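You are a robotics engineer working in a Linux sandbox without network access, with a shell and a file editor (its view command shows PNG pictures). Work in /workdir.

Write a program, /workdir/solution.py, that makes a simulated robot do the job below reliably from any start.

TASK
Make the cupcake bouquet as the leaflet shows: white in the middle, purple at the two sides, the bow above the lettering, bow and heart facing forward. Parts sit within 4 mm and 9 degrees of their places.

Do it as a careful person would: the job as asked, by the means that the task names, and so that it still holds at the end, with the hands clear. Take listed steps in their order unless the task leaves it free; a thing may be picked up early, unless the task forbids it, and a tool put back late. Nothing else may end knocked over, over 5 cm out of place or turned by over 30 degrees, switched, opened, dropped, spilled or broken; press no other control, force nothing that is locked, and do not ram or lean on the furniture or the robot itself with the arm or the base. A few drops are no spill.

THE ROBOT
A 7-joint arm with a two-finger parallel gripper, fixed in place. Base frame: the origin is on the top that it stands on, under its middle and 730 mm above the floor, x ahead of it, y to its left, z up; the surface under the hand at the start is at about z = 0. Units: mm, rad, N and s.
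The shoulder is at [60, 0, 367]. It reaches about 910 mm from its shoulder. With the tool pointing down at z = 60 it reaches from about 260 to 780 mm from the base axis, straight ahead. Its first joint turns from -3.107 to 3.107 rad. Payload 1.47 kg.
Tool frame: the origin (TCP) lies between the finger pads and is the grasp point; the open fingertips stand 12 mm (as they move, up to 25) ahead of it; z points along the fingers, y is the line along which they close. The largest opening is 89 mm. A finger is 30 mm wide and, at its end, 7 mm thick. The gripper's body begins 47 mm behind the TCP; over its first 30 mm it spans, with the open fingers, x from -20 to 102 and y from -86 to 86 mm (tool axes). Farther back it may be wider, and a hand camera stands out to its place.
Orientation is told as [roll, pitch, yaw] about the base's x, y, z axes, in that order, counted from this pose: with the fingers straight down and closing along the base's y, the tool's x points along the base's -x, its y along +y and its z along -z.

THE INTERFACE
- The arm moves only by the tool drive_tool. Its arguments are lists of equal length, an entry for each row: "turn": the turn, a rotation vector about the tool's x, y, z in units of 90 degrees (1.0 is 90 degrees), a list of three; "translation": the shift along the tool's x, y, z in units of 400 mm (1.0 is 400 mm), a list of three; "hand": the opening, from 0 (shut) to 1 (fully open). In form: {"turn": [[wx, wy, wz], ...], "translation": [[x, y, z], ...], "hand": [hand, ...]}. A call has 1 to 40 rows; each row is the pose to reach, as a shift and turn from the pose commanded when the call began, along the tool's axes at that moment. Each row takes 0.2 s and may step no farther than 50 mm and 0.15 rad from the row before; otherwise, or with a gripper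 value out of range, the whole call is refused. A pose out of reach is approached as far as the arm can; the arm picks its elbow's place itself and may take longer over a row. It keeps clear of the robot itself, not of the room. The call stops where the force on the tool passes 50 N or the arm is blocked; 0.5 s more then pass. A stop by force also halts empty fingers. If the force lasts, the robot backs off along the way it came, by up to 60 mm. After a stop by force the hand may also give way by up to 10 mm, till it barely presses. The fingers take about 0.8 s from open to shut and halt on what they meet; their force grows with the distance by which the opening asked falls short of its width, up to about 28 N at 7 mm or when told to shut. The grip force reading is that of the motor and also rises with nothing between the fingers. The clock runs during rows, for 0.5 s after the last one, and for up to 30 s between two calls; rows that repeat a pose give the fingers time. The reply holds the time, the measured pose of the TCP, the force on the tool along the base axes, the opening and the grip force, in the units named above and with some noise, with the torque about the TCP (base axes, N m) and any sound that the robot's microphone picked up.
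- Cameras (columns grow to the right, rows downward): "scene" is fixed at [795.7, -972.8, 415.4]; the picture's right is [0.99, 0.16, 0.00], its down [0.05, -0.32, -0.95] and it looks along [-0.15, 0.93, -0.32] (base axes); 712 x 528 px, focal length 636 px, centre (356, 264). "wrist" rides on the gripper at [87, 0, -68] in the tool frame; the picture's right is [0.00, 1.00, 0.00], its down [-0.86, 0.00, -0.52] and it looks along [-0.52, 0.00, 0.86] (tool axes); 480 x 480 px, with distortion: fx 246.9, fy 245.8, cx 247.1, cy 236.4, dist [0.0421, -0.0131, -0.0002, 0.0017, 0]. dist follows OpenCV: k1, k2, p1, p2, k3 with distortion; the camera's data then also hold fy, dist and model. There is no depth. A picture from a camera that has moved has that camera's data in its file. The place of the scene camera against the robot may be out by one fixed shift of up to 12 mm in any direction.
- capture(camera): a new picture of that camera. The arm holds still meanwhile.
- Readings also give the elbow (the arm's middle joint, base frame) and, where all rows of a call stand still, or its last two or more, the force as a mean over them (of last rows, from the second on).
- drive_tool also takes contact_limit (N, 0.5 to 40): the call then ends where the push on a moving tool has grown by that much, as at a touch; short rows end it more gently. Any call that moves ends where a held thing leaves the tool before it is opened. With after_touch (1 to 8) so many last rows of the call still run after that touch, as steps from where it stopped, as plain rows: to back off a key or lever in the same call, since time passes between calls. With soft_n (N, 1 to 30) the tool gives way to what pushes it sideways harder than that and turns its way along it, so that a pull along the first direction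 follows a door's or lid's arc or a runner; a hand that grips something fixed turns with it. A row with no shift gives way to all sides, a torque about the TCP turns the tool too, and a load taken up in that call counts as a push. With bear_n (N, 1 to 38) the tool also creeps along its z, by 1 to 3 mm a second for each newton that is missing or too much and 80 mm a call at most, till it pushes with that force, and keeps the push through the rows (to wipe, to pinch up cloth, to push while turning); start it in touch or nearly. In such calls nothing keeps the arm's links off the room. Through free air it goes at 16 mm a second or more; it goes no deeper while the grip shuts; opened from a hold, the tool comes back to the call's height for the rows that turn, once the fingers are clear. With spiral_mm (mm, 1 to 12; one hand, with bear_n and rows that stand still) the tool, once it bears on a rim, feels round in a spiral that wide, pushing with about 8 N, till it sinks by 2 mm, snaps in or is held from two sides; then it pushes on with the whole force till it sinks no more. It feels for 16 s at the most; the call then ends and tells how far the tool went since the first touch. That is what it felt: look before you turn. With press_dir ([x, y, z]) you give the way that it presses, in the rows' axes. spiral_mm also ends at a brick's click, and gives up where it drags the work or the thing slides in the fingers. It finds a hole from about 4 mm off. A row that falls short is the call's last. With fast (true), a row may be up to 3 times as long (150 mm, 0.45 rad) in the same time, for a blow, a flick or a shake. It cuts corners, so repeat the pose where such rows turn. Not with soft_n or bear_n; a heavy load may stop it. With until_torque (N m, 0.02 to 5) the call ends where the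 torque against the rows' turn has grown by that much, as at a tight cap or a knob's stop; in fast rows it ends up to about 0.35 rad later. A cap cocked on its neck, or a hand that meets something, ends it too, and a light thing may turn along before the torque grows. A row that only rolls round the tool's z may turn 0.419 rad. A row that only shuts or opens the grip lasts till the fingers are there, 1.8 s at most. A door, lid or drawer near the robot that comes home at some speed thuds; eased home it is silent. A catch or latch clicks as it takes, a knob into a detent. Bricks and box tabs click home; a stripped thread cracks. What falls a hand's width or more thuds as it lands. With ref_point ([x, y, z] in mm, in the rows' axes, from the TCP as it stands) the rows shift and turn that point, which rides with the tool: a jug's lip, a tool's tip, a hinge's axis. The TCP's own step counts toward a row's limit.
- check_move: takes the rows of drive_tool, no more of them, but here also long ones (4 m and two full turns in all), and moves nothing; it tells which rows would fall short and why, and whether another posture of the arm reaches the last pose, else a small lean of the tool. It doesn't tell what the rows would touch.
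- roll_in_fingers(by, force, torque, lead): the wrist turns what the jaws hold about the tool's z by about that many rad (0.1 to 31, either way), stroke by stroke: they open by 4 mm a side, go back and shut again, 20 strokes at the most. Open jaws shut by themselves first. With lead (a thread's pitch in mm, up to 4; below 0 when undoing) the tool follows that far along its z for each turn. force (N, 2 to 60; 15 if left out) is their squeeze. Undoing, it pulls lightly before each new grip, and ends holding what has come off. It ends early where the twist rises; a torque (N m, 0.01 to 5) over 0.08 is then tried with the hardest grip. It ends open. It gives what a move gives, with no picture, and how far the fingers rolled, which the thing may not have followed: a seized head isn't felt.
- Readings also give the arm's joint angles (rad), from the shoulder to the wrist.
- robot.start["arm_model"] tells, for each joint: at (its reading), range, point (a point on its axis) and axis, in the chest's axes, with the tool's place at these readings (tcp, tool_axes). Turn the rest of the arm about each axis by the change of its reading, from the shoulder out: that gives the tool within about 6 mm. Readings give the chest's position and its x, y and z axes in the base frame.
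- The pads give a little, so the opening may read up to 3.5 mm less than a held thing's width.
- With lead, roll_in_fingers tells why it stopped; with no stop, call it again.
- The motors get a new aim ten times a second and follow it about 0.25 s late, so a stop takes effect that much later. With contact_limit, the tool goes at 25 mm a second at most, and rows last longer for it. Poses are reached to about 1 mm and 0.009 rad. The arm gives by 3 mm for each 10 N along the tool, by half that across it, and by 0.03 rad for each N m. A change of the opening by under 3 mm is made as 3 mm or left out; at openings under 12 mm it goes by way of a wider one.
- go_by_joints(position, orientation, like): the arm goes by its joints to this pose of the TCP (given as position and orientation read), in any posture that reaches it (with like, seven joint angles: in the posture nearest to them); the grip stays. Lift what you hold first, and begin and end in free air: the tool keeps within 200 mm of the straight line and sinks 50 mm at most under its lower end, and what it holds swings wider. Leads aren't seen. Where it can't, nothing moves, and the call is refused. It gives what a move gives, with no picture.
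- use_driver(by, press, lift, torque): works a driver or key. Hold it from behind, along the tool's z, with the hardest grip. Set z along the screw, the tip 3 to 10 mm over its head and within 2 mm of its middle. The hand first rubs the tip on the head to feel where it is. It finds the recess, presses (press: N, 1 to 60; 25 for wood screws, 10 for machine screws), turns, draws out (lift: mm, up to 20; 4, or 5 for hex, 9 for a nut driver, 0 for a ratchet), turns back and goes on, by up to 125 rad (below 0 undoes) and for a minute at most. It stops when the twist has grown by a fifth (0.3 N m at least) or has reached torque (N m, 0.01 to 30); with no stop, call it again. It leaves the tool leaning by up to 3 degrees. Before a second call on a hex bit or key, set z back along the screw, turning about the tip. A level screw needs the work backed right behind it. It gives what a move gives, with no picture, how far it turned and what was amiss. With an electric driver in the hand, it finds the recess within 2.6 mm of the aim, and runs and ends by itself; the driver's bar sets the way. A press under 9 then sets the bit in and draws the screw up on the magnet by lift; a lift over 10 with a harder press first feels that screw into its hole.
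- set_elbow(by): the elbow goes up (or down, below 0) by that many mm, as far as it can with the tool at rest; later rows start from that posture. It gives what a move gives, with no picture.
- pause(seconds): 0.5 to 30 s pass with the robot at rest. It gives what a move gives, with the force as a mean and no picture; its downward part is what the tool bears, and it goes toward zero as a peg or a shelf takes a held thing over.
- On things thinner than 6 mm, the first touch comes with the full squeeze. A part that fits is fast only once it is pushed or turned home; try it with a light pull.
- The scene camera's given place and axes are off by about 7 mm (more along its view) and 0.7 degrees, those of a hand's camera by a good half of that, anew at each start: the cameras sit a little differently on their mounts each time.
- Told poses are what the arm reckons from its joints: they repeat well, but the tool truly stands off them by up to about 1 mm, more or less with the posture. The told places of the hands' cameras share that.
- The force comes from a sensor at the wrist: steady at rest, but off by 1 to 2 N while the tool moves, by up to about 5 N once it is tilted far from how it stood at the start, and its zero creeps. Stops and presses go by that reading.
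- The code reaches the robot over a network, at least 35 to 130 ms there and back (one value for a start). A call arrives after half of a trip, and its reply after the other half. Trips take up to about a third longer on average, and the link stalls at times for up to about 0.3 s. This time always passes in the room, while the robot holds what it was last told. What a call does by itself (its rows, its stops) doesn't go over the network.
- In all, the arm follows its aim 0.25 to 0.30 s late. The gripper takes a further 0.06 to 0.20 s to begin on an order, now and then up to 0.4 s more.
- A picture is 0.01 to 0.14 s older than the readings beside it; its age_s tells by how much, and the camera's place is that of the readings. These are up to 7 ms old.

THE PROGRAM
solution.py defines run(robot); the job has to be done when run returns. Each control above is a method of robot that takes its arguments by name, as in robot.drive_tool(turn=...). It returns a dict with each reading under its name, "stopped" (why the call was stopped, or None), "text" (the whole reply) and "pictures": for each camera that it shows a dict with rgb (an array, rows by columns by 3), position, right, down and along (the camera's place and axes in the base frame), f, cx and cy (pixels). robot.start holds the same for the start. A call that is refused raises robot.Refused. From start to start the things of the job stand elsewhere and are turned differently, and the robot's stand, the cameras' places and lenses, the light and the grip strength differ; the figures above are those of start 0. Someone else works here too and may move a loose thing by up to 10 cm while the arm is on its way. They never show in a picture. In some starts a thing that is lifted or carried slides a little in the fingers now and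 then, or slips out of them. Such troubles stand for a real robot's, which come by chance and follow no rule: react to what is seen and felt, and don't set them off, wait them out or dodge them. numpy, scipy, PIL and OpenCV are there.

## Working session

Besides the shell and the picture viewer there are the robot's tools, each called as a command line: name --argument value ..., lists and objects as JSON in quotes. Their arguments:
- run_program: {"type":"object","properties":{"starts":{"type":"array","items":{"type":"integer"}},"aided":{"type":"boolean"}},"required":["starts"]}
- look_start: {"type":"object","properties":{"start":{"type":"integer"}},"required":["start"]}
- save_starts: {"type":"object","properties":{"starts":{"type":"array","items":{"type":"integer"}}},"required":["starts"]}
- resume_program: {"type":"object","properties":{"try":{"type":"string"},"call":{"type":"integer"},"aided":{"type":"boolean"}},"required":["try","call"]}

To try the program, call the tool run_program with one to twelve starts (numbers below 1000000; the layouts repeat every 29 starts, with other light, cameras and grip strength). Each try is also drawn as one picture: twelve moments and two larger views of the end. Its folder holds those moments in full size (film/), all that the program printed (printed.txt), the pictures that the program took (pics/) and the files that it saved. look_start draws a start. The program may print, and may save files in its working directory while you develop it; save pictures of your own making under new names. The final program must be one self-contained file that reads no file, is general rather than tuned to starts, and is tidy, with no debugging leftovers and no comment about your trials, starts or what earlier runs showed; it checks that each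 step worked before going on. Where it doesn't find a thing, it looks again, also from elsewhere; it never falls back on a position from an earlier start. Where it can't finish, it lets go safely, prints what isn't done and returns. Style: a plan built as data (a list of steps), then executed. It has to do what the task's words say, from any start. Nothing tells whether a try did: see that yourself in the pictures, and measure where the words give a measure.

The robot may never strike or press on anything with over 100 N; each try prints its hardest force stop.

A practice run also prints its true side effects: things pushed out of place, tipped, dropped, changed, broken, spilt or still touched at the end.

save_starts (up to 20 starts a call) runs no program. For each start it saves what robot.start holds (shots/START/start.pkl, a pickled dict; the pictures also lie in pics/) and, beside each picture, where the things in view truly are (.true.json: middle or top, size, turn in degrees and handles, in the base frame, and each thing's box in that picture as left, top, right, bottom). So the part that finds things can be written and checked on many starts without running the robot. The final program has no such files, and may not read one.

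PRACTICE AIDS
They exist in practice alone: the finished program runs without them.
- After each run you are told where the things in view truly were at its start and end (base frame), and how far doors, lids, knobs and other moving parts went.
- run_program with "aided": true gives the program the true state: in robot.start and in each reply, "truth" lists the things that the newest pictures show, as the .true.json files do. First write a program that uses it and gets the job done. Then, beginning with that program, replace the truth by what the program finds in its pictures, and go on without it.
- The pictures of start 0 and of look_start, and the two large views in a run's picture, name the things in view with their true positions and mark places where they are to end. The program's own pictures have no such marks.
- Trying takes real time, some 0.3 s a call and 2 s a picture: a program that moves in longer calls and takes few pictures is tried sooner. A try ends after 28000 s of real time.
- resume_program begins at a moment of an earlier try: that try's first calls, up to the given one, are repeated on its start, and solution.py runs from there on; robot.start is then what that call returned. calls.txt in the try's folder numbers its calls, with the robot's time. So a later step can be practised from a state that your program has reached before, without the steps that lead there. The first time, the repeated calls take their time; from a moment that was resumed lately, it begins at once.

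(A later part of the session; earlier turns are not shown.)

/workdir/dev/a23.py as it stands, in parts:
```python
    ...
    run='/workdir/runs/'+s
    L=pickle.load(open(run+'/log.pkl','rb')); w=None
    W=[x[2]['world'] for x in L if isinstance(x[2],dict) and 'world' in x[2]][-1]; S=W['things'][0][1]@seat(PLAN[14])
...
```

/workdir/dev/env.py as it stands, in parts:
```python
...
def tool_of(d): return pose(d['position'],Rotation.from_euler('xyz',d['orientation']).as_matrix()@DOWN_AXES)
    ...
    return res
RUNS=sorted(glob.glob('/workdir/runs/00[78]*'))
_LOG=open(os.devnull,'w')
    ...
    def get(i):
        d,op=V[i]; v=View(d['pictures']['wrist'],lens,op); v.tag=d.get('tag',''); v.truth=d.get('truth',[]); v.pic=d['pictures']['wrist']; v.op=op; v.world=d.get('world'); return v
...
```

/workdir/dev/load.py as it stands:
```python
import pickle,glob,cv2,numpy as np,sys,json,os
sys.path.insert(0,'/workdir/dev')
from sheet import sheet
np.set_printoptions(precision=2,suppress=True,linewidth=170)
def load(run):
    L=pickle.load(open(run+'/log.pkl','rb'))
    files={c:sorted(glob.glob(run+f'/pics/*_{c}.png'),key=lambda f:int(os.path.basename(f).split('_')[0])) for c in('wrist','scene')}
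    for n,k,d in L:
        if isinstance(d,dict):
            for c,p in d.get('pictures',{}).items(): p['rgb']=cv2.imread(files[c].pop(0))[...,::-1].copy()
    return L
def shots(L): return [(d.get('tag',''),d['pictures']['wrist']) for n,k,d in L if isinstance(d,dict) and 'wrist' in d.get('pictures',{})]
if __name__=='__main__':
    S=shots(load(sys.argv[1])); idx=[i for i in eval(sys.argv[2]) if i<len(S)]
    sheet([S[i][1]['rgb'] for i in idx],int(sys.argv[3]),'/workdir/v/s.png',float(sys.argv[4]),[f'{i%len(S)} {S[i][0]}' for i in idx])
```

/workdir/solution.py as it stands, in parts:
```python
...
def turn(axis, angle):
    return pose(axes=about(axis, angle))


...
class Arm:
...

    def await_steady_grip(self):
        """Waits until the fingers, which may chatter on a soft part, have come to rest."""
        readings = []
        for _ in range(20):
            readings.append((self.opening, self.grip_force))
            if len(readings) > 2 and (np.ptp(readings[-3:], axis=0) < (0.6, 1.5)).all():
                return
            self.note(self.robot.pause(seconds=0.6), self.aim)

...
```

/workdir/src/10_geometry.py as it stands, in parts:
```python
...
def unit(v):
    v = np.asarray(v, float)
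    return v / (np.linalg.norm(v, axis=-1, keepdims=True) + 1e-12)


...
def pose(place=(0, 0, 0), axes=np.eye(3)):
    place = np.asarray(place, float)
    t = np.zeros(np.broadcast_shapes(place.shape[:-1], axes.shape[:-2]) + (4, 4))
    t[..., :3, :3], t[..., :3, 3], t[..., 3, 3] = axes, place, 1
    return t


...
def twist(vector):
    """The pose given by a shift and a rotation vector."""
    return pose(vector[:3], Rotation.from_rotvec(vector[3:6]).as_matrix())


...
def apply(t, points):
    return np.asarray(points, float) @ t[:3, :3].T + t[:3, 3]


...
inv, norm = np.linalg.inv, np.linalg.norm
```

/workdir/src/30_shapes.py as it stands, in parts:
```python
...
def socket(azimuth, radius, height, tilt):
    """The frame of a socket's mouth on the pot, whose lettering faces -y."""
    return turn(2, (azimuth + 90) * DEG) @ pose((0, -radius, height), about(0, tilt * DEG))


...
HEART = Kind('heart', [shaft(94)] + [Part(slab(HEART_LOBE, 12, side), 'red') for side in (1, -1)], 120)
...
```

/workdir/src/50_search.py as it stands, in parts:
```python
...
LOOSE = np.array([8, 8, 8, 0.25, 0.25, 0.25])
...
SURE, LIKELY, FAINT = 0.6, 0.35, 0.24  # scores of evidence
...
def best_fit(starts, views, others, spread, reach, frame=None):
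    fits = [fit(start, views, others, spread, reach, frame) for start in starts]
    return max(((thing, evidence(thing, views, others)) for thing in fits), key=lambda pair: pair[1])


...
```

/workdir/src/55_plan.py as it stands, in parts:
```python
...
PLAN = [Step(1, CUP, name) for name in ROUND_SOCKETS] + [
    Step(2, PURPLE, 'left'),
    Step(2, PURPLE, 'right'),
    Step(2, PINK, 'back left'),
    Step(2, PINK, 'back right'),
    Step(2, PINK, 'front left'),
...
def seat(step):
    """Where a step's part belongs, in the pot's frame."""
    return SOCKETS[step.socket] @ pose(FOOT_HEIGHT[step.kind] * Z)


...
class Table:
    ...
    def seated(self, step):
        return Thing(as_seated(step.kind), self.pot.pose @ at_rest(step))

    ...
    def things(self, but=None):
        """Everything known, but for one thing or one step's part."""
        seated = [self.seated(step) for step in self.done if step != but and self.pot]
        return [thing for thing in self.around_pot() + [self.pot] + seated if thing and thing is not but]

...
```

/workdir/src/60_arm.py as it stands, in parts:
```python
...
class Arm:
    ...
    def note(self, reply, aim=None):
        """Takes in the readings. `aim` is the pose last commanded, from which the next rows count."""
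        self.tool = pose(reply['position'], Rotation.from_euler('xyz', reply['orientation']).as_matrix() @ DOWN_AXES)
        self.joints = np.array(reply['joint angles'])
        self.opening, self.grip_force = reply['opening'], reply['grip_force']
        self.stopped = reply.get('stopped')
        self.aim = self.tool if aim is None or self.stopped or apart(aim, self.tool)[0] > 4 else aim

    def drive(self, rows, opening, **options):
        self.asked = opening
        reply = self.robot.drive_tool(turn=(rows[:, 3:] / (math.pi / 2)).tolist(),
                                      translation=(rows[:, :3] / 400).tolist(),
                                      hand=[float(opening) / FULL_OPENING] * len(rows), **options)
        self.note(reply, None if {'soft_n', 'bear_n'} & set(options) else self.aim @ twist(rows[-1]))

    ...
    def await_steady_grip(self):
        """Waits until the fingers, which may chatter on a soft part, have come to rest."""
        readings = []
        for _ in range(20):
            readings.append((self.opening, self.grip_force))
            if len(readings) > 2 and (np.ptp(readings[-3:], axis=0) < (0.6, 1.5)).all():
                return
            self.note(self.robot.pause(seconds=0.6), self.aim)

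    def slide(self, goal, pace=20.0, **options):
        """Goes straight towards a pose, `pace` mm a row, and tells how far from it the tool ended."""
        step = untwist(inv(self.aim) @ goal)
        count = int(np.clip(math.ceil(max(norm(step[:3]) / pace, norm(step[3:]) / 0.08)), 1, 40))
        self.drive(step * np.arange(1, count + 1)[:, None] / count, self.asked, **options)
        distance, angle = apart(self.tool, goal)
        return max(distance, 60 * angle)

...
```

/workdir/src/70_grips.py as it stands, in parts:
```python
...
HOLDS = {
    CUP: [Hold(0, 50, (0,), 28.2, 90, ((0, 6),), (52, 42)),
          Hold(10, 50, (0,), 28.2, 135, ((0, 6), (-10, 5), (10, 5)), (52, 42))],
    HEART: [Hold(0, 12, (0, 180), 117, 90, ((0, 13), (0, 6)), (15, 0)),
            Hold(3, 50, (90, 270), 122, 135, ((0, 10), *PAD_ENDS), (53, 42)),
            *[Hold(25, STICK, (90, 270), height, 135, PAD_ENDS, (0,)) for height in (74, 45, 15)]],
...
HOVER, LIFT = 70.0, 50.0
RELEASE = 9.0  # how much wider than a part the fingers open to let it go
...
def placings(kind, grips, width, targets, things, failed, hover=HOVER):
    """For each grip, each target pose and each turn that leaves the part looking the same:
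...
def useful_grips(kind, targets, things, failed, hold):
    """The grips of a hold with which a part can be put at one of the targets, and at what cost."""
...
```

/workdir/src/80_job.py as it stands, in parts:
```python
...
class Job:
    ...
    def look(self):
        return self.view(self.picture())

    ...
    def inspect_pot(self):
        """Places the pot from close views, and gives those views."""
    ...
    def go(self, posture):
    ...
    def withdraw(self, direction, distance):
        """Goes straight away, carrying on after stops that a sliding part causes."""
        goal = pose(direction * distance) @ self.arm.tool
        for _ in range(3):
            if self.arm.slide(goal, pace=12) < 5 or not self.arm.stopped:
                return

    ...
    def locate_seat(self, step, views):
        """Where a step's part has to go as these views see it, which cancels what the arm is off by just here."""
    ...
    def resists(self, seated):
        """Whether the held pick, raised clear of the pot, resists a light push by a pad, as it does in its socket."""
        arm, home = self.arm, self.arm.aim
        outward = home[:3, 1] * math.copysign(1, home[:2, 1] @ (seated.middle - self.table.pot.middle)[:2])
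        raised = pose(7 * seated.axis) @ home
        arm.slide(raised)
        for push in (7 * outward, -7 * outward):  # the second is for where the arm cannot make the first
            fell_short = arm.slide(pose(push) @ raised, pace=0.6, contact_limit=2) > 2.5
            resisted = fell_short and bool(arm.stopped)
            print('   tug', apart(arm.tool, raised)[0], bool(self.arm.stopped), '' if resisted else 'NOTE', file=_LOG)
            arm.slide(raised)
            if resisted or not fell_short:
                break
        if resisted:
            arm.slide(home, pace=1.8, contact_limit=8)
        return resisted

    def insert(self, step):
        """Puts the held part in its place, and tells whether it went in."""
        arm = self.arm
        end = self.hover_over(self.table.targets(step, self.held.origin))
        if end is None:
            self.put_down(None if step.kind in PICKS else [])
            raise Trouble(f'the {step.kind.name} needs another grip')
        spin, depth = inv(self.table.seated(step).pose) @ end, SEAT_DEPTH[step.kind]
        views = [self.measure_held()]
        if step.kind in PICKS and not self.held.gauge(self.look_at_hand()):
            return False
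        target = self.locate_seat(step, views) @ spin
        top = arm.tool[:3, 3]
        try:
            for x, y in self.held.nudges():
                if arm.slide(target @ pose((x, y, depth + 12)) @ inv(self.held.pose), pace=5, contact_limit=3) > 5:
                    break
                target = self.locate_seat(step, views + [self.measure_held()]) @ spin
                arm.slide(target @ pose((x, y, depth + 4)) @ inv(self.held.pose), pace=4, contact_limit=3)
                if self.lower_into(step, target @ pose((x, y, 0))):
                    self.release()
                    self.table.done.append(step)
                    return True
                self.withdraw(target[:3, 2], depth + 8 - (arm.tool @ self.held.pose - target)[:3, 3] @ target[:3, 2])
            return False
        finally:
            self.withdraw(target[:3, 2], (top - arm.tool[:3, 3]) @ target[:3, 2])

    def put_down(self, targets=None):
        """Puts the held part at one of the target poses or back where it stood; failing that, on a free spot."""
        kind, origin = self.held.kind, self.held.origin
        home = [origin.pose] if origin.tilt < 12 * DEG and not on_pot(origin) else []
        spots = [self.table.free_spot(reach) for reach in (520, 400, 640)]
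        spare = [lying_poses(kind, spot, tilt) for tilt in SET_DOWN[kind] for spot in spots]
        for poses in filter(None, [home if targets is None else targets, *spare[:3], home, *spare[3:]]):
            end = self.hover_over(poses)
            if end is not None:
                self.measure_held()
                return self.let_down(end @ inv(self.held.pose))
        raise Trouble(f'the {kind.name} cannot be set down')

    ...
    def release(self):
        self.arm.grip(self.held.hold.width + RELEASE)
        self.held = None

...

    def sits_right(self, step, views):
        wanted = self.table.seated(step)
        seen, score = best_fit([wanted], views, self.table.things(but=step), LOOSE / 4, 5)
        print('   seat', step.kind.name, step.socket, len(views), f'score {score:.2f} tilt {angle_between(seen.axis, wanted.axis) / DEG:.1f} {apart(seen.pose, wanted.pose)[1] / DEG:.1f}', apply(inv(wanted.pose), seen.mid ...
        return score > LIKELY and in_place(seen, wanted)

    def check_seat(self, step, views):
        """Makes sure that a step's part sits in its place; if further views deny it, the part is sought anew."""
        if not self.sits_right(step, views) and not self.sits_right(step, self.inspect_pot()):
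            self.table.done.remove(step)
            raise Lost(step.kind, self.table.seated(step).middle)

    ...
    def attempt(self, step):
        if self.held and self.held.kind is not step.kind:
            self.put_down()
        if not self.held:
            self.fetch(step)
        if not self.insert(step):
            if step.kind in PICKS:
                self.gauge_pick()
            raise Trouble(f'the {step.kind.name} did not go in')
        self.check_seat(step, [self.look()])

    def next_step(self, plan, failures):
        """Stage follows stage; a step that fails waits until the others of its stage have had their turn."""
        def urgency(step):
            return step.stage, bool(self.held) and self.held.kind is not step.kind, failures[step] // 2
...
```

```bash
cd /workdir && cat > /tmp/e.py <<'E'
import sys; sys.path.insert(0,'dev'); import ed
P='src/80_job.py'
ed.sub(P,'''        if resisted:
            arm.slide(home, pace=1.8, contact_limit=8)
        return resisted
''','''        if resisted:
            arm.slide(home, pace=1.8, contact_limit=8)
            if seated.kind is HEART:  # it tips unless it is let go on the socket's floor
                arm.slide(pose(-5 * Z) @ home, pace=0.6, contact_limit=2)
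        return resisted
''')
ed.sub(P,'''    def put_down(self, targets=None):
''','''    def straighten(self, step):
        """Stands a pick upright again while close views show that it has tipped in the play of its socket."""
        arm, table, hold = self.arm, self.table, HOLDS[step.kind][0]
        for _ in range(3):
            seen, score = self.seen_seated(step, self.inspect_pot())
            wanted, others = table.seated(step), table.things(but=step)
            print('   lean', f'{score:.2f}', apply(inv(wanted.pose), seen.middle) - seen.kind.middle, file=_LOG)
            if score < LIKELY or not 3 < norm(seen.middle - wanted.middle) < 7:
                return
            grips, costs = useful_grips(step.kind, [wanted.pose], others, [], hold)
            if not len(grips):
                return
            grip = grips[costs.argmin()]
            _, _, hovers = placings(step.kind, grip[None], hold.width, [wanted.pose], others, [])
            lean = twist(np.r_[0, 0, 0, np.cross(Z, unit(apply(inv(wanted.pose), seen.middle)))])
            arm.grip(hold.width + RELEASE)
            self.go(hovers[0, 0])
            target = self.locate_seat(step, [self.look()])
            if arm.slide(target @ lean @ grip, pace=5, contact_limit=3) < 3:
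                for opening in hold.squeeze:
                    arm.grip(opening)
                arm.slide(target @ grip, pace=1, contact_limit=3)
                arm.grip(hold.width + RELEASE)
            self.withdraw(Z, HOVER + 25)

    def put_down(self, targets=None):
''')
ed.sub(P,'''    def sits_right(self, step, views):
        wanted = self.table.seated(step)
        seen, score = best_fit([wanted], views, self.table.things(but=step), LOOSE / 4, 5)
''','''    def seen_seated(self, step, views):
        """A step's part as the views show it at its place, with its score."""
        return best_fit([self.table.seated(step)], views, self.table.things(but=step), LOOSE / 4, 5)

    def sits_right(self, step, views):
        wanted = self.table.seated(step)
        seen, score = self.seen_seated(step, views)
''')
ed.sub(P,'''        self.check_seat(step, [self.look()])

''','''        self.check_seat(step, [self.look()])
        if step.kind is HEART:
            self.straighten(step)

''')
E
python3 /tmp/e.py && dev/build.sh && python3 dev/mkr.py 076_start249 14 && tail -5 dev/mkr.py | cut -c1-200
```

```text
2180 solution.py
447
    if r is not None: _drop(self,'hover')
    return r
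Job.hover_over=hover_over
'''
open('/workdir/solution.py','w').write(''.join(open(f).read() for f in sorted(glob.glob('/workdir/src/*.py')))+snip+(open(sys.argv[4]).read() if len(sys.argv)>4 else '')+open('/workdir/dev/wrap.py').r
```

```bash
cd /workdir && cat > dev/snip_tip.py <<'E'

_st=Job.straighten
def straighten(self,step):
    arm,hold=self.arm,HOLDS[HEART][0]
    _st(self,step)
    for x,y in ((1,0),(0,1),(-1,0),(0,-1),(1,1)):
        print('   lean tip',x,y,file=_LOG)
        wanted,others=self.table.seated(step),self.table.things(but=step)
        grips,costs=useful_grips(HEART,[wanted.pose],others,[],hold); grip=grips[costs.argmin()]
        self.go(placings(HEART,grip[None],hold.width,[wanted.pose],others,[])[2][0,0])
        arm.slide(wanted.pose@grip,pace=5,contact_limit=3); arm.grip(15); arm.grip(0)
        arm.slide(wanted.pose@twist(np.r_[0,0,0,-0.033*y,0.033*x,0])@grip,pace=1,contact_limit=3); arm.grip(21); self.withdraw(Z,95)
        _st(self,step)
Job.straighten=straighten
E
python3 dev/mkr.py 076_start249 14 '{}' dev/snip_tip.py
```

```text
447
```

resume_program --try "076_start249" --call 447 --aided false

```text
start 249: the program ran to its end; ended at 1059 s after 273 calls; force stops 0; side effects: none; picture: runs/081_start249/film.png
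truly, at the start (base frame, mm): bouquet pot middle [518.0, -143.0, 59.0], turned 140.0 degrees; green stem cup middle [219.0, 14.0, 19.0], turned 156.0 degrees; green stem cup middle [335.0, 154.0, 29.0], turned -56.0 degrees; green stem cup middle [397.0, 195.0, 29.0], turned -56.0 degrees; green stem cup middle [248.0, -105.0, 19.0], turned 165.0 degrees; green stem cup middle [323.0, -233.0, 19.0], turned -121.0 degrees; green stem cup middle [515.0, 76.0, 20.0], turned 102.0 degrees; green stem cup middle [435.0, 137.0, 29.0], turned -56.0 degrees; white rose cupcake middle [600.0, -384.0, 28.0], turned -154.0 degrees; purple rose cupcake middle [697.0, -414.0, 28.0], turned -107.0 degrees; pink rose cupcake middle [569.0, -321.0, 28.0], turned -60.0 degrees; pink rose cupcake middle [714.0, -502.0, 28.0], turned -93.0 degrees; purple rose cupcake middle [636.0, -289.0, 28.0], turned 34.0 degrees; pink rose cupcake middle [631.0, -447.0, 28.0], turned 81.0 degrees; pink rose cupcake middle [709.0, -200.0, 24.0], turned 117.0 degrees; pink bow pick middle [358.0, 253.0, 55.0], turned -56.0 degrees
truly, at the end (base frame, mm): bouquet pot middle [518.0, -143.0, 59.0], turned 140.0 degrees; green stem cup middle [516.0, -145.0, 117.0], turned -78.0 degrees; green stem cup middle [505.0, -211.0, 99.0], turned -102.0 degrees; green stem cup middle [568.0, -187.0, 99.0], turned -156.0 degrees; green stem cup middle [527.0, -80.0, 99.0], turned 148.0 degrees; green stem cup middle [454.0, -168.0, 99.0], turned -125.0 degrees; green stem cup middle [579.0, -122.0, 99.0], turned 166.0 degrees; green stem cup middle [465.0, -103.0, 99.0], turned -36.0 degrees; white rose cupcake middle [516.0, -145.0, 145.0], turned -141.0 degrees; purple rose cupcake middle [454.0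, -95.0, 124.0], turned 45.0 degrees; pink rose cupcake middle [502.0, -224.0, 124.0], turned -68.0 degrees; pink rose cupcake middle [529.0, -66.0, 124.0], turned 29.0 degrees; purple rose cupcake middle [578.0, -196.0, 124.0], turned -4.0 degrees; pink rose cupcake middle [592.0, -118.0, 124.0], turned 121.0 degrees; pink rose cupcake middle [441.0, -173.0, 124.0], turned 39.0 degrees; pink bow pick middle [578.0, -70.0, 112.0], turned 141.0 degrees
```

```bash
cd /workdir; grep "   lean\|seat heart" runs/081_start249/dev.txt | cut -c1-100; cat runs/081_start249/printed.txt
```

```text
   seat heart back 1 score 0.63 tilt 0.8 0.8 [-1.21 -0.01  1.28] 
   lean 0.57 [-0.6  -0.25  0.24]
   lean tip 1 0
   lean 0.61 [ 3.04 -1.03 -0.17]
   lean 0.61 [ 2.39 -0.58  0.18]
   lean tip 0 1
   lean 0.54 [ 2.52  4.26 -0.42]
   lean 0.57 [-0.15 -0.25 -0.14]
   lean tip -1 0
   lean 0.58 [-5.21  0.41 -0.31]
   lean 0.57 [-4.25  3.36 -0.29]
   lean 0.57 [-0.41 -4.03  0.02]
   lean tip 0 -1
   lean 0.59 [-2.97 -4.2   0.02]
   lean 0.54 [-0.86  2.53 -0.12]
   lean tip 1 1
   lean 0.58 [ 2.94  3.89 -0.32]
   lean 0.58 [ 3.85 -0.38 -0.21]
   lean 0.58 [ 3.19 -0.44 -0.13]
   seat heart back 3 score 0.57 tilt 1.8 1.8 [ 3.65 -0.33 -0.37] 
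```

```bash
cd /workdir && cat > dev/a25.py <<'E'
from env import *
run='/workdir/runs/'+sys.argv[1]
L=pickle.load(open(run+'/log.pkl','rb')); w=None; row=[]
for i,(n,k,d) in enumerate(L):
    if not isinstance(d,dict): continue
    w=d.get('world',w); t=d.get('tag','')
    if n=='drive_tool' and t.count('straighten')==int(sys.argv[2]) and 'travel' not in t:
        S=w['things'][0][1]@seat(PLAN[14]); p=inv(S)@tool_of(d)
        if 'withdraw' in t: print(' | '.join(row[1:2]+row[3:])); row=[]; continue
        row.append(f"{p[:3,3].round(1)} a{(p[:2,2]*-120).round(1)} F{(np.array(d['force'])@S[:3,:3]).round(0)}{'STOP' if d['stopped'] else ''}".replace('  ',' '))
E
cd dev; python3 a25.py 081_start249 2
```

```text
[ 2.7 -1.1 128.5] a[ 2.8 -1.4] F[ 1. -0. -0.] | [ 2.6 -1.2 128.6] a[ 2.8 -1.3] F[ 1. -0. -0.] | [ -0.1  0.2 128.6] a[ 0. -0.2] F[ 1. -0. -0.] | [ -0.1  0.2 128.6] a[ 0. -0.2] F[ 1. 0. -0.]
[ 1.9  4.8 129. ] a[2.5 4.4] F[ 1. -1. -0.] | [ 1.8  4.8 129. ] a[2.6 4.4] F[ 1. -1. -0.] | [ -0.6  0. 129.4] a[-0.  0.2] F[ 0. 1. -0.] | [ -0.6  0. 129.3] a[-0.  0.2] F[ 0. 0. -0.]
[ -5.7 -0.1 129. ] a[-5.7 0.4] F[ 1. -0. -0.] | [ -5.8  0.1 129. ] a[-5.6 0.4] F[ 1. -0. -0.] | [ -0.1 -0.3 128.9] a[-0.2 0.2] F[ 1. -0. -0.] | [ -0.2 -0.3 128.9] a[-0.2 0.2] F[ 1. 0. -0.]
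[ -4.6  3.3 128.4] a[-4.  3.3] F[ 0. -1. -0.] | [ -4.9  3.2 129.7] a[-4.  3.3] F[ 1. -1. -0.] | [ -0.8 -0.1 129.4] a[-0.4 -0.2] F[ 0. -0. 0.] | [ 0.1 -0.4 129.4] a[-0.4 -0. ] F[ 1. -1. -0.]
[ -0.1 -4.5 129.2] a[-0.2 -4. ] F[ 1. -1. 0.] | [ -0.1 -4.6 129.1] a[-0. -4.] F[ 0. -0. -0.] | [ -0.1 -0.5 129. ] a[ 0.4 -0.4] F[ 1. -0. -0.] | [ -0.1 -0.5 128.9] a[ 0.4 -0.4] F[ 0. -0. -0.]
[ -3.3 -4.7 129.1] a[-3.3 -4.4] F[ 1. -1. -0.] | [ -3.3 -4.7 129.1] a[-3.3 -4.4] F[ 1. -1. -0.] | [ -0.8  0.1 129. ] a[-0.5 -0. ] F[ 1. -1. -0.] | [ -0.8 -0. 129. ] a[-0.5 -0. ] F[ 1. -1. -0.]
[ 3.  4.2 129.3] a[2.3 3.5] F[ 0. -0. -0.] | [ 3.2  4.3 129.1] a[2.8 4.3] F[ 0. -0. -0.] | [ 0.  -0. 129.4] a[0.2 0.4] F[ 1. -1. -0.] | [ 0.  -0. 129.3] a[0.2 0.4] F[ 1. -0. -1.]
[ 3.5 -1.1 128.7] a[ 3.9 -0. ] F[ 0. -1. -0.] | [ 3.4 -1.1 128.6] a[ 3.9 -0. ] F[ 0. -0. -0.] | [ -0.5 -0.6 128.6] a[0.3 0.1] F[ 1. 0. -0.] | [ -0.5 -0.6 128.6] a[0.3 0.1] F[ 1. -0. -1.]
[ 3.4 -1.3 128.7] a[ 2.9 -0.5] F[ 1. -0. -1.] | [ 3.5 -1. 128.6] a[ 2.9 -0.5] F[ 1. -0. -0.] | [ -0.3 -0.2 128.6] a[-0.4 0.4] F[ 1. -1. -1.] | [ -0.1 -0.2 128.5] a[ 0.4 -0.1] F[ 1. -0. -0.]
```

```bash
cd /workdir && cat > /tmp/exp_head.py <<'E'
import numpy as np
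class E:
    def __init__(s, robot):
        s.r = robot; s.at = np.zeros(3); s.o = 0; s.ref = None
    def see(s):
        im = s.r.capture(camera='wrist')['pictures']['wrist']['rgb'].astype(float)
        m = (im[..., 0] > 2.2 * im[..., 1]) & (im[..., 0] > 2.2 * im[..., 2]) & (im[..., 0] > 50); m[:, :200] = m[:, 300:] = 0; m[:245] = 0
        rows = m.sum(1); t = np.argmax(rows > 20); u = np.nonzero(m[t + 8:t + 30])[1].mean()
        top = t + 3 - m[t - 4:t + 3, int(u) - 8:int(u) + 8].sum() / 16
        p = np.array([-top / 1.85, u / 2.6]); s.ref = p if s.ref is None else s.ref
        return (p - s.ref + s.at[:2]).round(1)
    def grip(s, *os):
        s.o = os[-1]; return s.r.drive_tool(turn=[[0, 0, 0]] * len(os), translation=[[0, 0, 0]] * len(os), hand=[o / 89 for o in os])
    def move(s, d, n=4, **k):
        d = np.array(d, float); s.at += d
        return s.r.drive_tool(turn=[[0, 0, 0]] * n, translation=[(d * (i + 1) / n / 400).tolist() for i in range(n)], hand=[s.o / 89] * n, **k)
E
cat /tmp/exp_head.py - > solution.py <<'E'
def run(robot):
    e = E(robot); e.grip(15); e.grip(0); p = e.see()
    for x in (0, 1, 2, 3, 2, 1, 0, -1, -2, -3, -4, -2, -1, 0, 1):
        e.move((x - p[0], 0, 0)); a = e.see()
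        e.grip(21); b = e.see(); robot.pause(seconds=2); c = e.see(); robot.pause(seconds=15); d = e.see()
        e.grip(15); e.grip(0); p = e.see()
        print(x, 'held', a, 'open', b, c, d, 'shut', p)
E
```

```text
(no output)
```

resume_program --try "076_start249" --call 480 --aided false

```text
start 249: the program ran to its end; ended at 994 s after 168 calls; force stops 0; side effects: cb heart is still touched; picture: runs/082_start249/film.png
truly, at the start (base frame, mm): bouquet pot middle [518.0, -143.0, 59.0], turned 140.0 degrees; green stem cup middle [219.0, 14.0, 19.0], turned 156.0 degrees; green stem cup middle [335.0, 154.0, 29.0], turned -56.0 degrees; green stem cup middle [397.0, 195.0, 29.0], turned -56.0 degrees; green stem cup middle [248.0, -105.0, 19.0], turned 165.0 degrees; green stem cup middle [323.0, -233.0, 19.0], turned -121.0 degrees; green stem cup middle [515.0, 76.0, 20.0], turned 102.0 degrees; green stem cup middle [435.0, 137.0, 29.0], turned -56.0 degrees; white rose cupcake middle [600.0, -384.0, 28.0], turned -154.0 degrees; purple rose cupcake middle [697.0, -414.0, 28.0], turned -107.0 degrees; pink rose cupcake middle [569.0, -321.0, 28.0], turned -60.0 degrees; pink rose cupcake middle [714.0, -502.0, 28.0], turned -93.0 degrees; purple rose cupcake middle [636.0, -289.0, 28.0], turned 34.0 degrees; pink rose cupcake middle [631.0, -447.0, 28.0], turned 81.0 degrees; pink rose cupcake middle [709.0, -200.0, 24.0], turned 117.0 degrees; pink bow pick middle [358.0, 253.0, 55.0], turned -56.0 degrees
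truly, at the end (base frame, mm): bouquet pot middle [518.0, -143.0, 59.0], turned 140.0 degrees; green stem cup middle [516.0, -145.0, 117.0], turned -79.0 degrees; green stem cup middle [504.0, -210.0, 99.0], turned -102.0 degrees; green stem cup middle [567.0, -188.0, 99.0], turned -157.0 degrees; green stem cup middle [527.0, -80.0, 99.0], turned 147.0 degrees; green stem cup middle [453.0, -168.0, 99.0], turned -126.0 degrees; green stem cup middle [578.0, -123.0, 99.0], turned 166.0 degrees; green stem cup middle [465.0, -102.0, 99.0], turned -36.0 degrees; white rose cupcake middle [516.0, -145.0, 145.0], turned -142.0 degrees; purple rose cupcake middle [454.0, -94.0, 124.0], turned 44.0 degrees; pink rose cupcake middle [501.0, -224.0, 124.0], turned -69.0 degrees; pink rose cupcake middle [529.0, -66.0, 124.0], turned 29.0 degrees; purple rose cupcake middle [577.0, -197.0, 124.0], turned -4.0 degrees; pink rose cupcake middle [592.0, -118.0, 124.0], turned 120.0 degrees; pink rose cupcake middle [440.0, -172.0, 124.0], turned 38.0 degrees; pink bow pick middle [357.0, 253.0, 55.0], turned -56.0 degrees
0 held [ 0.1 -0.1] open [ 0.1 -0.2] [ 0.1 -0.1] [ 0.1 -0.1] shut [ 0.2 -0. ]
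1 held [0.9 0.1] open [ 0.4 -0.5] [ 0.6 -0.5] [ 0.4 -0.5] shut [ 0.3 -0.1]
2 held [2. 0.] open [-0.  -0.7] [-0.  -0.8] [ 0.1 -0.8] shut [-0.3  0. ]
3 held [ 3.2 -0.1] open [ 0.3 -0.2] [ 0.3 -0.2] [ 0.3 -0.2] shut [ 0.2 -0.3]
2 held [ 2.  -0.3] open [-0.1 -0.3] [-0.1 -0.3] [-0.1 -0.3] shut [-0.6 -0.4]
1 held [ 1.  -0.4] open [-0.1 -0.7] [-0.1 -0.7] [-0.1 -0.7] shut [-0.6 -0.4]
0 held [ 0.1 -0.3] open [ 0.5 -0.5] [ 0.5 -0.6] [ 0.5 -0.5] shut [-0.1 -0.5]
-1 held [-1.  -0.4] open [ 0.1 -0.3] [ 0.1 -0.2] [ 0.1 -0.3] shut [-0.3 -0.4]
-2 held [-2.  -0.4] open [0.9 0. ] [0.9 0.1] [1.1 0.1] shut [ 0.8 -0.3]
-3 held [-3.2 -0.4] open [-1.6 -0.4] [-1.6 -0.3] [-1.6 -0.3] shut [-1.9 -0.4]
-4 held [-3.9 -0.4] open [ 3.3 -0. ] [ 3.3 -0. ] [3.3 0. ] shut [ 3.3 -0. ]
-2 held [-2.4 -0.1] open [-2.  -0.2] [-2.  -0.2] [-2.  -0.2] shut [-2.1 -0. ]
-1 held [-1.  0.] open [-0.8 -0.8] [-1.1 -0.8] [-0.9 -0.7] shut [-1.2 -0.2]
0 held [-0.  -0.1] open [-0.6 -0.5] [-0.6 -0.4] [-0.7 -0.4] shut [-0.7 -0. ]
1 held [ 1.1 -0.1] open [-0.5 -0.1] [-0.5 -0.1] [-0.5 -0.1] shut [-0.5  0. ]
```

```bash
cd /workdir && (cat src/*.py | grep -v 'file=_LOG'; cat /tmp/exp_head.py; cat <<'E'
def run(robot):
    robot.start=dict(robot.pause(seconds=0.5),pictures=robot.capture(camera='wrist')['pictures'])
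    arm=Arm(robot); e=E(robot); arm.grip(15); arm.grip(0); arm.grip(15); arm.wait(1); arm.grip(21); home=arm.aim; e.see()
    rng=np.random.default_rng(1); foot=pose(128.6*Z)
    def tipped(x,y): return home@foot@twist(np.r_[0,0,0,y/120,-x/120,0])@inv(foot)
    def see():
        arm.slide(home,pace=2); return e.see()
    for k,(x,y) in enumerate([(4,0),(-4,0),(0,4),(0,-4),(4,4),(-4,-4)]):
        for variant in 'ABC':
            p=see(); arm.slide(tipped(*p),pace=2); arm.grip(0); arm.slide(tipped(x,y),pace=2); arm.grip(25); p=see()
            err=pose(np.r_[rng.normal(0,0.5,2),0])
            if variant in 'AB':
                arm.slide(home@err@pose(p[0]*X),pace=2); arm.grip(15); arm.grip(0); arm.slide(home@err,pace=1)
                if variant=='B':
                    arm.grip(12.2); arm.wait(0.5); arm.grip(15.3); arm.wait(0.5)
                arm.grip(25)
            else:
                if abs(p[0])>2:
                    up=pose(-35*Z); side=home@err@pose(-5*Z)@turn(2,-math.pi/2)
                    arm.slide(home@up); arm.grip(64); arm.slide(side@up); arm.slide(side,pace=8); arm.grip(51.5); arm.wait(1); arm.grip(64)
                    arm.slide(side@up); arm.slide(home@up); arm.grip(25); arm.slide(home,pace=8)
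                if abs(p[1])>2:
                    arm.slide(home@err); arm.grip(14); arm.wait(1); arm.grip(25)
            print(variant,p,'->',see(),end='   ')
        print()
E
) > solution.py; sed -i 's/^    def await_steady_grip(self):/    def wait(self, seconds):\n        self.note(self.robot.pause(seconds=seconds), self.aim)\n\n&/' solution.py; python3 - <<'E'
import pickle
print(pickle.load(open('/workdir/runs/076_start249/log.pkl','rb'))[480][2]['joint angles'])
E
```

```text
[-0.244, 0.134, -0.201, 2.264, 0.03, 0.738, 0.222]
```

resume_program --try "076_start249" --call 480 --aided false

```text
start 249: the program ran to its end; ended at 978 s after 325 calls; force stops 0; side effects: none; picture: runs/083_start249/film.png
truly, at the start (base frame, mm): bouquet pot middle [518.0, -143.0, 59.0], turned 140.0 degrees; green stem cup middle [219.0, 14.0, 19.0], turned 156.0 degrees; green stem cup middle [335.0, 154.0, 29.0], turned -56.0 degrees; green stem cup middle [397.0, 195.0, 29.0], turned -56.0 degrees; green stem cup middle [248.0, -105.0, 19.0], turned 165.0 degrees; green stem cup middle [323.0, -233.0, 19.0], turned -121.0 degrees; green stem cup middle [515.0, 76.0, 20.0], turned 102.0 degrees; green stem cup middle [435.0, 137.0, 29.0], turned -56.0 degrees; white rose cupcake middle [600.0, -384.0, 28.0], turned -154.0 degrees; purple rose cupcake middle [697.0, -414.0, 28.0], turned -107.0 degrees; pink rose cupcake middle [569.0, -321.0, 28.0], turned -60.0 degrees; pink rose cupcake middle [714.0, -502.0, 28.0], turned -93.0 degrees; purple rose cupcake middle [636.0, -289.0, 28.0], turned 34.0 degrees; pink rose cupcake middle [631.0, -447.0, 28.0], turned 81.0 degrees; pink rose cupcake middle [709.0, -200.0, 24.0], turned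 117.0 degrees; pink bow pick middle [358.0, 253.0, 55.0], turned -56.0 degrees
truly, at the end (base frame, mm): bouquet pot middle [518.0, -143.0, 59.0], turned 140.0 degrees; green stem cup middle [516.0, -145.0, 117.0], turned -79.0 degrees; green stem cup middle [504.0, -211.0, 99.0], turned -103.0 degrees; green stem cup middle [567.0, -188.0, 99.0], turned -156.0 degrees; green stem cup middle [527.0, -80.0, 99.0], turned 146.0 degrees; green stem cup middle [453.0, -168.0, 99.0], turned -125.0 degrees; green stem cup middle [578.0, -123.0, 99.0], turned 166.0 degrees; green stem cup middle [465.0, -102.0, 99.0], turned -37.0 degrees; white rose cupcake middle [515.0, -145.0, 145.0], turned -142.0 degrees; purple rose cupcake middle [454.0, -94.0, 124.0], turned 42.0 degrees; pink rose cupcake middle [501.0, -224.0, 124.0], turned -69.0 degrees; pink rose cupcake middle [529.0, -66.0, 124.0], turned 28.0 degrees; purple rose cupcake middle [577.0, -196.0, 124.0], turned -4.0 degrees; pink rose cupcake middle [592.0, -119.0, 124.0], turned 122.0 degrees; pink rose cupcake middle [440.0, -173.0, 124.0], turned 38.0 degrees; pink bow pick middle [357.0, 253.0, 55.0], turned -56.0 degrees
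A [ 6.3 -0.2] -> [ 1.7 -0.1]   B [1.9 0.3] -> [-0.6 -1. ]   C [ 1.1 -0.2] -> [ 1.  -0.3]   
A [10.4 -0.7] -> [ 1.2 -0.8]   B [10.2  0.1] -> [0.7 0.5]   C [10.3 -3.1] -> [ 4.3 -4.9]   
A [-0.8  4.1] -> [-0.8 -0.8]   B [-0.2  5.1] -> [-0.2  0. ]   C [-0.6  4.4] -> [-0.2 -0.9]   
A [-0.8 -4.9] -> [ 0.  -0.7]   B [ 0.2 -4.8] -> [ 0.  -0.2]   C [-0.7 -5.5] -> [-1.3  0.6]   
A [4.6 4.7] -> [ 1.2 -0.7]   B [4.7 4.5] -> [-0.7  0.2]   C [3.8 4.9] -> [ 5.2 -1.3]   
A [ 9.4 -6.2] -> [ 4.7 -0.5]   B [10.4 -5.4] -> [-0.7  0.2]   C [ 8.1 -6.1] -> [ 4.3 -1.5]
```

```bash
cd /workdir && cat > /tmp/e.py <<'E'
import sys; sys.path.insert(0,'dev'); import ed
P='src/80_job.py'
ed.sub(P,'''            if seated.kind is HEART:  # it tips unless it is let go on the socket's floor
                arm.slide(pose(-5 * Z) @ home, pace=0.6, contact_limit=2)
''','')
ed.sub(P,'''                    self.release()
                    self.table.done.append(step)
''','''                    if step.kind is HEART:  # top-heavy as it is, it is let go gently and on the socket's floor
                        arm.slide(pose(-5 * Z) @ arm.aim, pace=0.6, contact_limit=2)
                        arm.ease_grip(self.held.hold.width)
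                    self.release()
                    self.table.done.append(step)
''')
ed.sub(P,'''            lean = twist(np.r_[0, 0, 0, np.cross(Z, unit(apply(inv(wanted.pose), seen.middle)))])
''','''            along_pads = pose(X * apply(inv(wanted.pose), seen.middle))  # across them, shutting centres it
''')
ed.sub(P,'target @ lean @ grip','target @ along_pads @ grip')
ed.sub(P,'''            arm.grip(hold.width + RELEASE)
            self.go(hovers[0, 0])
''','''            arm.grip(hold.width + 14)
            self.go(hovers[0, 0])
''')
ed.sub(P,'''                arm.slide(target @ grip, pace=1, contact_limit=3)
''','''                arm.slide(target @ grip, pace=1, contact_limit=5)
                arm.ease_grip(hold.width)
''')
ed.sub('src/60_arm.py','''    def await_steady_grip(self):
''','''    def wait(self):
        self.note(self.robot.pause(seconds=0.6), self.aim)

    def ease_grip(self, width):
        """Takes the squeeze off a part little by little, so that it comes to rest between the pads."""
        for spare in (0.2, 3.3):
            self.grip(width + spare)
            self.wait()

    def await_steady_grip(self):
''')
ed.sub('src/60_arm.py','''                return
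            self.note(self.robot.pause(seconds=0.6), self.aim)
''','''                return
            self.wait()
''')
E
python3 /tmp/e.py && python3 dev/mkr.py 076_start249 14 '{}' dev/snip_tip.py
```

```text
447
```

resume_program --try "076_start249" --call 447 --aided false

```text
start 249: the program ran to its end; ended at 1058 s after 281 calls; force stops 0; side effects: none; picture: runs/084_start249/film.png
truly, at the start (base frame, mm): bouquet pot middle [518.0, -143.0, 59.0], turned 140.0 degrees; green stem cup middle [219.0, 14.0, 19.0], turned 156.0 degrees; green stem cup middle [335.0, 154.0, 29.0], turned -56.0 degrees; green stem cup middle [397.0, 195.0, 29.0], turned -56.0 degrees; green stem cup middle [248.0, -105.0, 19.0], turned 165.0 degrees; green stem cup middle [323.0, -233.0, 19.0], turned -121.0 degrees; green stem cup middle [515.0, 76.0, 20.0], turned 102.0 degrees; green stem cup middle [435.0, 137.0, 29.0], turned -56.0 degrees; white rose cupcake middle [600.0, -384.0, 28.0], turned -154.0 degrees; purple rose cupcake middle [697.0, -414.0, 28.0], turned -107.0 degrees; pink rose cupcake middle [569.0, -321.0, 28.0], turned -60.0 degrees; pink rose cupcake middle [714.0, -502.0, 28.0], turned -93.0 degrees; purple rose cupcake middle [636.0, -289.0, 28.0], turned 34.0 degrees; pink rose cupcake middle [631.0, -447.0, 28.0], turned 81.0 degrees; pink rose cupcake middle [709.0, -200.0, 24.0], turned 117.0 degrees; pink bow pick middle [358.0, 253.0, 55.0], turned -56.0 degrees
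truly, at the end (base frame, mm): bouquet pot middle [518.0, -143.0, 59.0], turned 140.0 degrees; green stem cup middle [516.0, -145.0, 117.0], turned -78.0 degrees; green stem cup middle [505.0, -211.0, 99.0], turned -102.0 degrees; green stem cup middle [568.0, -187.0, 99.0], turned -156.0 degrees; green stem cup middle [527.0, -80.0, 99.0], turned 147.0 degrees; green stem cup middle [454.0, -168.0, 99.0], turned -125.0 degrees; green stem cup middle [579.0, -122.0, 99.0], turned 166.0 degrees; green stem cup middle [465.0, -103.0, 99.0], turned -36.0 degrees; white rose cupcake middle [516.0, -145.0, 145.0], turned -141.0 degrees; purple rose cupcake middle [454.0, -95.0, 124.0], turned 44.0 degrees; pink rose cupcake middle [502.0, -224.0, 124.0], turned -68.0 degrees; pink rose cupcake middle [529.0, -66.0, 124.0], turned 29.0 degrees; purple rose cupcake middle [578.0, -196.0, 124.0], turned -3.0 degrees; pink rose cupcake middle [592.0, -118.0, 124.0], turned 122.0 degrees; pink rose cupcake middle [441.0, -173.0, 124.0], turned 39.0 degrees; pink bow pick middle [578.0, -70.0, 112.0], turned 141.0 degrees
```

```bash
cd /workdir; grep "   lean\|seat heart" runs/084_start249/dev.txt | cut -c1-100; cat runs/084_start249/printed.txt
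```

```text
   seat heart back 1 score 0.65 tilt 2.6 2.6 [-0.31  0.84  0.81] 
   lean 0.57 [-0.36  0.11  0.52]
   lean tip 1 0
   lean 0.60 [ 3.24 -0.61  0.06]
   lean 0.58 [ 4.1  -0.48 -0.21]
   lean 0.59 [ 3.61 -0.39  0.26]
   lean tip 0 1
   lean 0.57 [-0.57  3.57  0.03]
   lean 0.60 [-0.28 -0.42 -0.37]
   lean tip -1 0
   lean 0.59 [-4.49 -0.36 -0.73]
   lean 0.57 [-0.52 -0.25 -0.17]
   lean tip 0 -1
   lean 0.64 [-0.72 -4.8  -0.34]
   lean 0.61 [-0.09 -2.82 -0.33]
   lean tip 1 1
   lean 0.59 [ 3.32  3.69 -0.21]
   lean 0.57 [-0.66 -0.23 -0.3 ]
   seat heart back 3 score 0.57 tilt 0.4 0.4 [-0.53 -0.16 -0.36] 
```

```bash
cd /workdir && cat > /tmp/e.py <<'E'
import sys; sys.path.insert(0,'dev'); import ed
P='src/80_job.py'
ed.sub(P,'''            along_pads = pose(X * apply(inv(wanted.pose), seen.middle))  # across them, shutting centres it
''','')
ed.sub(P,'''            if score < LIKELY or not 3 < norm(seen.middle - wanted.middle) < 7:
''','''            lean = apply(inv(wanted.pose), seen.middle) * (1, 1, 0)
            if score < LIKELY or not 3 < norm(lean) < 7:
''')
ed.sub(P,'target @ along_pads @ grip','target @ pose(lean * X) @ grip')
ed.sub(P,'''arm.slide(target @ grip, pace=1, contact_limit=5)
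''','''arm.slide(target @ pose(-0.3 * lean) @ grip, pace=1, contact_limit=5)  # its foot stands off that way
''')
E
python3 /tmp/e.py && sed -i 's/((1,0),(0,1),(-1,0),(0,-1),(1,1))/((1,0),(0,-1),(1,0),(-1,0),(1,0),(0,1))/' dev/snip_tip.py && python3 dev/mkr.py 076_start249 14 '{}' dev/snip_tip.py
```

```text
447
```

resume_program --try "076_start249" --call 447 --aided false

```text
start 249: the program ran to its end; ended at 1347 s after 447 calls; force stops 0; side effects: none; picture: runs/085_start249/film.png
truly, at the start (base frame, mm): bouquet pot middle [518.0, -143.0, 59.0], turned 140.0 degrees; green stem cup middle [219.0, 14.0, 19.0], turned 156.0 degrees; green stem cup middle [335.0, 154.0, 29.0], turned -56.0 degrees; green stem cup middle [397.0, 195.0, 29.0], turned -56.0 degrees; green stem cup middle [248.0, -105.0, 19.0], turned 165.0 degrees; green stem cup middle [323.0, -233.0, 19.0], turned -121.0 degrees; green stem cup middle [515.0, 76.0, 20.0], turned 102.0 degrees; green stem cup middle [435.0, 137.0, 29.0], turned -56.0 degrees; white rose cupcake middle [600.0, -384.0, 28.0], turned -154.0 degrees; purple rose cupcake middle [697.0, -414.0, 28.0], turned -107.0 degrees; pink rose cupcake middle [569.0, -321.0, 28.0], turned -60.0 degrees; pink rose cupcake middle [714.0, -502.0, 28.0], turned -93.0 degrees; purple rose cupcake middle [636.0, -289.0, 28.0], turned 34.0 degrees; pink rose cupcake middle [631.0, -447.0, 28.0], turned 81.0 degrees; pink rose cupcake middle [709.0, -200.0, 24.0], turned 117.0 degrees; pink bow pick middle [358.0, 253.0, 55.0], turned -56.0 degrees
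truly, at the end (base frame, mm): bouquet pot middle [518.0, -143.0, 59.0], turned 140.0 degrees; green stem cup middle [516.0, -145.0, 117.0], turned -78.0 degrees; green stem cup middle [505.0, -211.0, 99.0], turned -103.0 degrees; green stem cup middle [567.0, -187.0, 99.0], turned -156.0 degrees; green stem cup middle [527.0, -80.0, 99.0], turned 146.0 degrees; green stem cup middle [454.0, -168.0, 99.0], turned -125.0 degrees; green stem cup middle [579.0, -122.0, 99.0], turned 166.0 degrees; green stem cup middle [465.0, -103.0, 99.0], turned -37.0 degrees; white rose cupcake middle [516.0, -145.0, 145.0], turned -142.0 degrees; purple rose cupcake middle [454.0, -95.0, 124.0], turned 42.0 degrees; pink rose cupcake middle [502.0, -224.0, 124.0], turned -69.0 degrees; pink rose cupcake middle [529.0, -66.0, 124.0], turned 28.0 degrees; purple rose cupcake middle [578.0, -196.0, 124.0], turned -3.0 degrees; pink rose cupcake middle [592.0, -118.0, 124.0], turned 122.0 degrees; pink rose cupcake middle [441.0, -173.0, 124.0], turned 39.0 degrees; pink bow pick middle [578.0, -70.0, 112.0], turned 141.0 degrees
```

```bash
cd /workdir; grep "   lean\|seat heart" runs/085_start249/dev.txt | cut -c1-100; cat runs/085_start249/printed.txt
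```

```text
   seat heart back 1 score 0.64 tilt 3.1 3.1 [-3.17  0.2   0.19] 
   lean 0.56 [-3.67 -0.14  0.31]
   lean 0.54 [-5.02 -0.48  0.09]
   lean 0.58 [-5.09 -0.53  0.03]
   lean tip 1 0
   lean 0.59 [-0.23 -0.31 -0.26]
   lean tip 0 -1
   lean 0.60 [-0.2  -4.22 -0.2 ]
   lean 0.59 [-4.5  -0.29 -0.16]
   lean 0.58 [-0.15  3.14 -0.27]
   lean tip 1 0
   lean 0.61 [ 3.26 -0.24 -0.34]
   lean 0.57 [-3.17 -0.33 -0.24]
   lean 0.60 [-0.31 -0.02 -0.15]
   lean tip -1 0
   lean 0.56 [-5.28 -0.08 -0.1 ]
   lean 0.58 [-5.17 -0.16 -0.36]
   lean 0.60 [-0.19 -0.11 -0.21]
   lean tip 1 0
   lean 0.59 [ 3.41  0.07 -0.15]
   lean 0.58 [ 3.76 -0.74 -0.43]
   lean 0.60 [ 3.61  0.06 -0.38]
   lean tip 0 1
   lean 0.58 [ 3.88  3.95 -0.6 ]
   lean 0.59 [ 3.47 -1.03 -0.44]
   lean 0.59 [ 3.51 -0.21 -0.39]
   seat heart back 3 score 0.61 tilt 2.7 2.8 [-1.17 -4.87 -0.33] 
```

```bash
cd /workdir && (cat src/*.py | grep -v 'file=_LOG'; sed 's/t = np.argmax(rows > 20)/t = np.argmax(np.minimum(rows[:-8], np.minimum(rows[4:-4], rows[8:])) > 27)/' /tmp/exp_head.py; cat <<'E'
def run(robot):
    robot.start=dict(robot.pause(seconds=0.5),pictures=robot.capture(camera='wrist')['pictures'])
    arm=Arm(robot); e=E(robot); arm.grip(15); arm.grip(0); arm.ease_grip(12); arm.grip(21); home=arm.aim; e.see()
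    foot=pose(128.6*Z)
    def tipped(x,y): return home@foot@twist(np.r_[0,0,0,y/120,-x/120,0])@inv(foot)
    def see():
        e.at=(inv(home)@arm.tool)[:3,3]; return e.see()
    for x in (4,-4,4,-4,4,-4):
        arm.grip(15); arm.grip(0); arm.slide(tipped(x,0),pace=2); arm.ease_grip(12); arm.grip(21); p=see()
        arm.slide(home@pose(p[0]*X),pace=2); a=see(); arm.grip(15); arm.grip(0); b=see(); arm.slide(home,pace=1,contact_limit=5); c=see()
        arm.grip(12.2); arm.wait(); d=see(); arm.grip(15.3); arm.wait(); f=see(); arm.grip(21); g=see()
        arm.slide(home@pose(-95*Z),pace=12); robot.pause(seconds=5); arm.slide(home,pace=10)
        print(x,'tipped',a,'shut',b,'moved',c,'eased',d,f,g,'back',see())
E
) > solution.py
```

```text
(no output)
```

resume_program --try "076_start249" --call 480 --aided false

```text
start 249: the program ran to its end; ended at 847 s after 178 calls; force stops 0; side effects: none; picture: runs/086_start249/film.png
truly, at the start (base frame, mm): bouquet pot middle [518.0, -143.0, 59.0], turned 140.0 degrees; green stem cup middle [219.0, 14.0, 19.0], turned 156.0 degrees; green stem cup middle [335.0, 154.0, 29.0], turned -56.0 degrees; green stem cup middle [397.0, 195.0, 29.0], turned -56.0 degrees; green stem cup middle [248.0, -105.0, 19.0], turned 165.0 degrees; green stem cup middle [323.0, -233.0, 19.0], turned -121.0 degrees; green stem cup middle [515.0, 76.0, 20.0], turned 102.0 degrees; green stem cup middle [435.0, 137.0, 29.0], turned -56.0 degrees; white rose cupcake middle [600.0, -384.0, 28.0], turned -154.0 degrees; purple rose cupcake middle [697.0, -414.0, 28.0], turned -107.0 degrees; pink rose cupcake middle [569.0, -321.0, 28.0], turned -60.0 degrees; pink rose cupcake middle [714.0, -502.0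, 28.0], turned -93.0 degrees; purple rose cupcake middle [636.0, -289.0, 28.0], turned 34.0 degrees; pink rose cupcake middle [631.0, -447.0, 28.0], turned 81.0 degrees; pink rose cupcake middle [709.0, -200.0, 24.0], turned 117.0 degrees; pink bow pick middle [358.0, 253.0, 55.0], turned -56.0 degrees
truly, at the end (base frame, mm): bouquet pot middle [518.0, -143.0, 59.0], turned 140.0 degrees; green stem cup middle [516.0, -145.0, 117.0], turned -79.0 degrees; green stem cup middle [504.0, -211.0, 99.0], turned -102.0 degrees; green stem cup middle [567.0, -188.0, 99.0], turned -156.0 degrees; green stem cup middle [527.0, -80.0, 99.0], turned 147.0 degrees; green stem cup middle [454.0, -168.0, 99.0], turned -126.0 degrees; green stem cup middle [578.0, -122.0, 99.0], turned 166.0 degrees; green stem cup middle [465.0, -103.0, 99.0], turned -37.0 degrees; white rose cupcake middle [516.0, -145.0, 145.0], turned -142.0 degrees; purple rose cupcake middle [454.0, -94.0, 124.0], turned 43.0 degrees; pink rose cupcake middle [501.0, -224.0, 124.0], turned -69.0 degrees; pink rose cupcake middle [529.0, -66.0, 124.0], turned 28.0 degrees; purple rose cupcake middle [577.0, -196.0, 124.0], turned -4.0 degrees; pink rose cupcake middle [592.0, -118.0, 124.0], turned 121.0 degrees; pink rose cupcake middle [440.0, -173.0, 124.0], turned 38.0 degrees; pink bow pick middle [357.0, 253.0, 55.0], turned -56.0 degrees
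4 tipped [ 4.7 -3.8] shut [ 4.3 -0.5] moved [2.1 0.3] eased [1.6 0.3] [ 1.8 -0.4] [ 1.7 -0.1] back [ 1.  -0.6]
-4 tipped [10.3 -0.2] shut [9.8 0.5] moved [ 3.9 -0.2] eased [5.8 0. ] [ 8.9 -0.2] [ 8.7 -0.1] back [ 8.9 -0.4]
4 tipped [-0.5 -0.2] shut [-0.6  0.1] moved [-0.6  0.2] eased [-0.6  0.2] [-0.5 -0.3] [-0.5 -0.1] back [-0.2 -0. ]
-4 tipped [ 9.7 -0.1] shut [ 9.6 -0.2] moved [ 3.3 -0.4] eased [ 5.  -0.3] [ 8.  -0.5] [ 8.  -0.4] back [ 7.9 -0.8]
4 tipped [-0.1 -0.5] shut [-0.4  0.4] moved [-0.3  0.5] eased [-0.4  0.7] [-0.4 -0.6] [-0.3 -0.6] back [ 0.1 -0.7]
-4 tipped [9.2 0.1] shut [9.2 0.5] moved [2.9 0.5] eased [3.6 0.5] [ 3.6 -0.6] [ 3.6 -0.4] back [ 3.4 -0.2]
```

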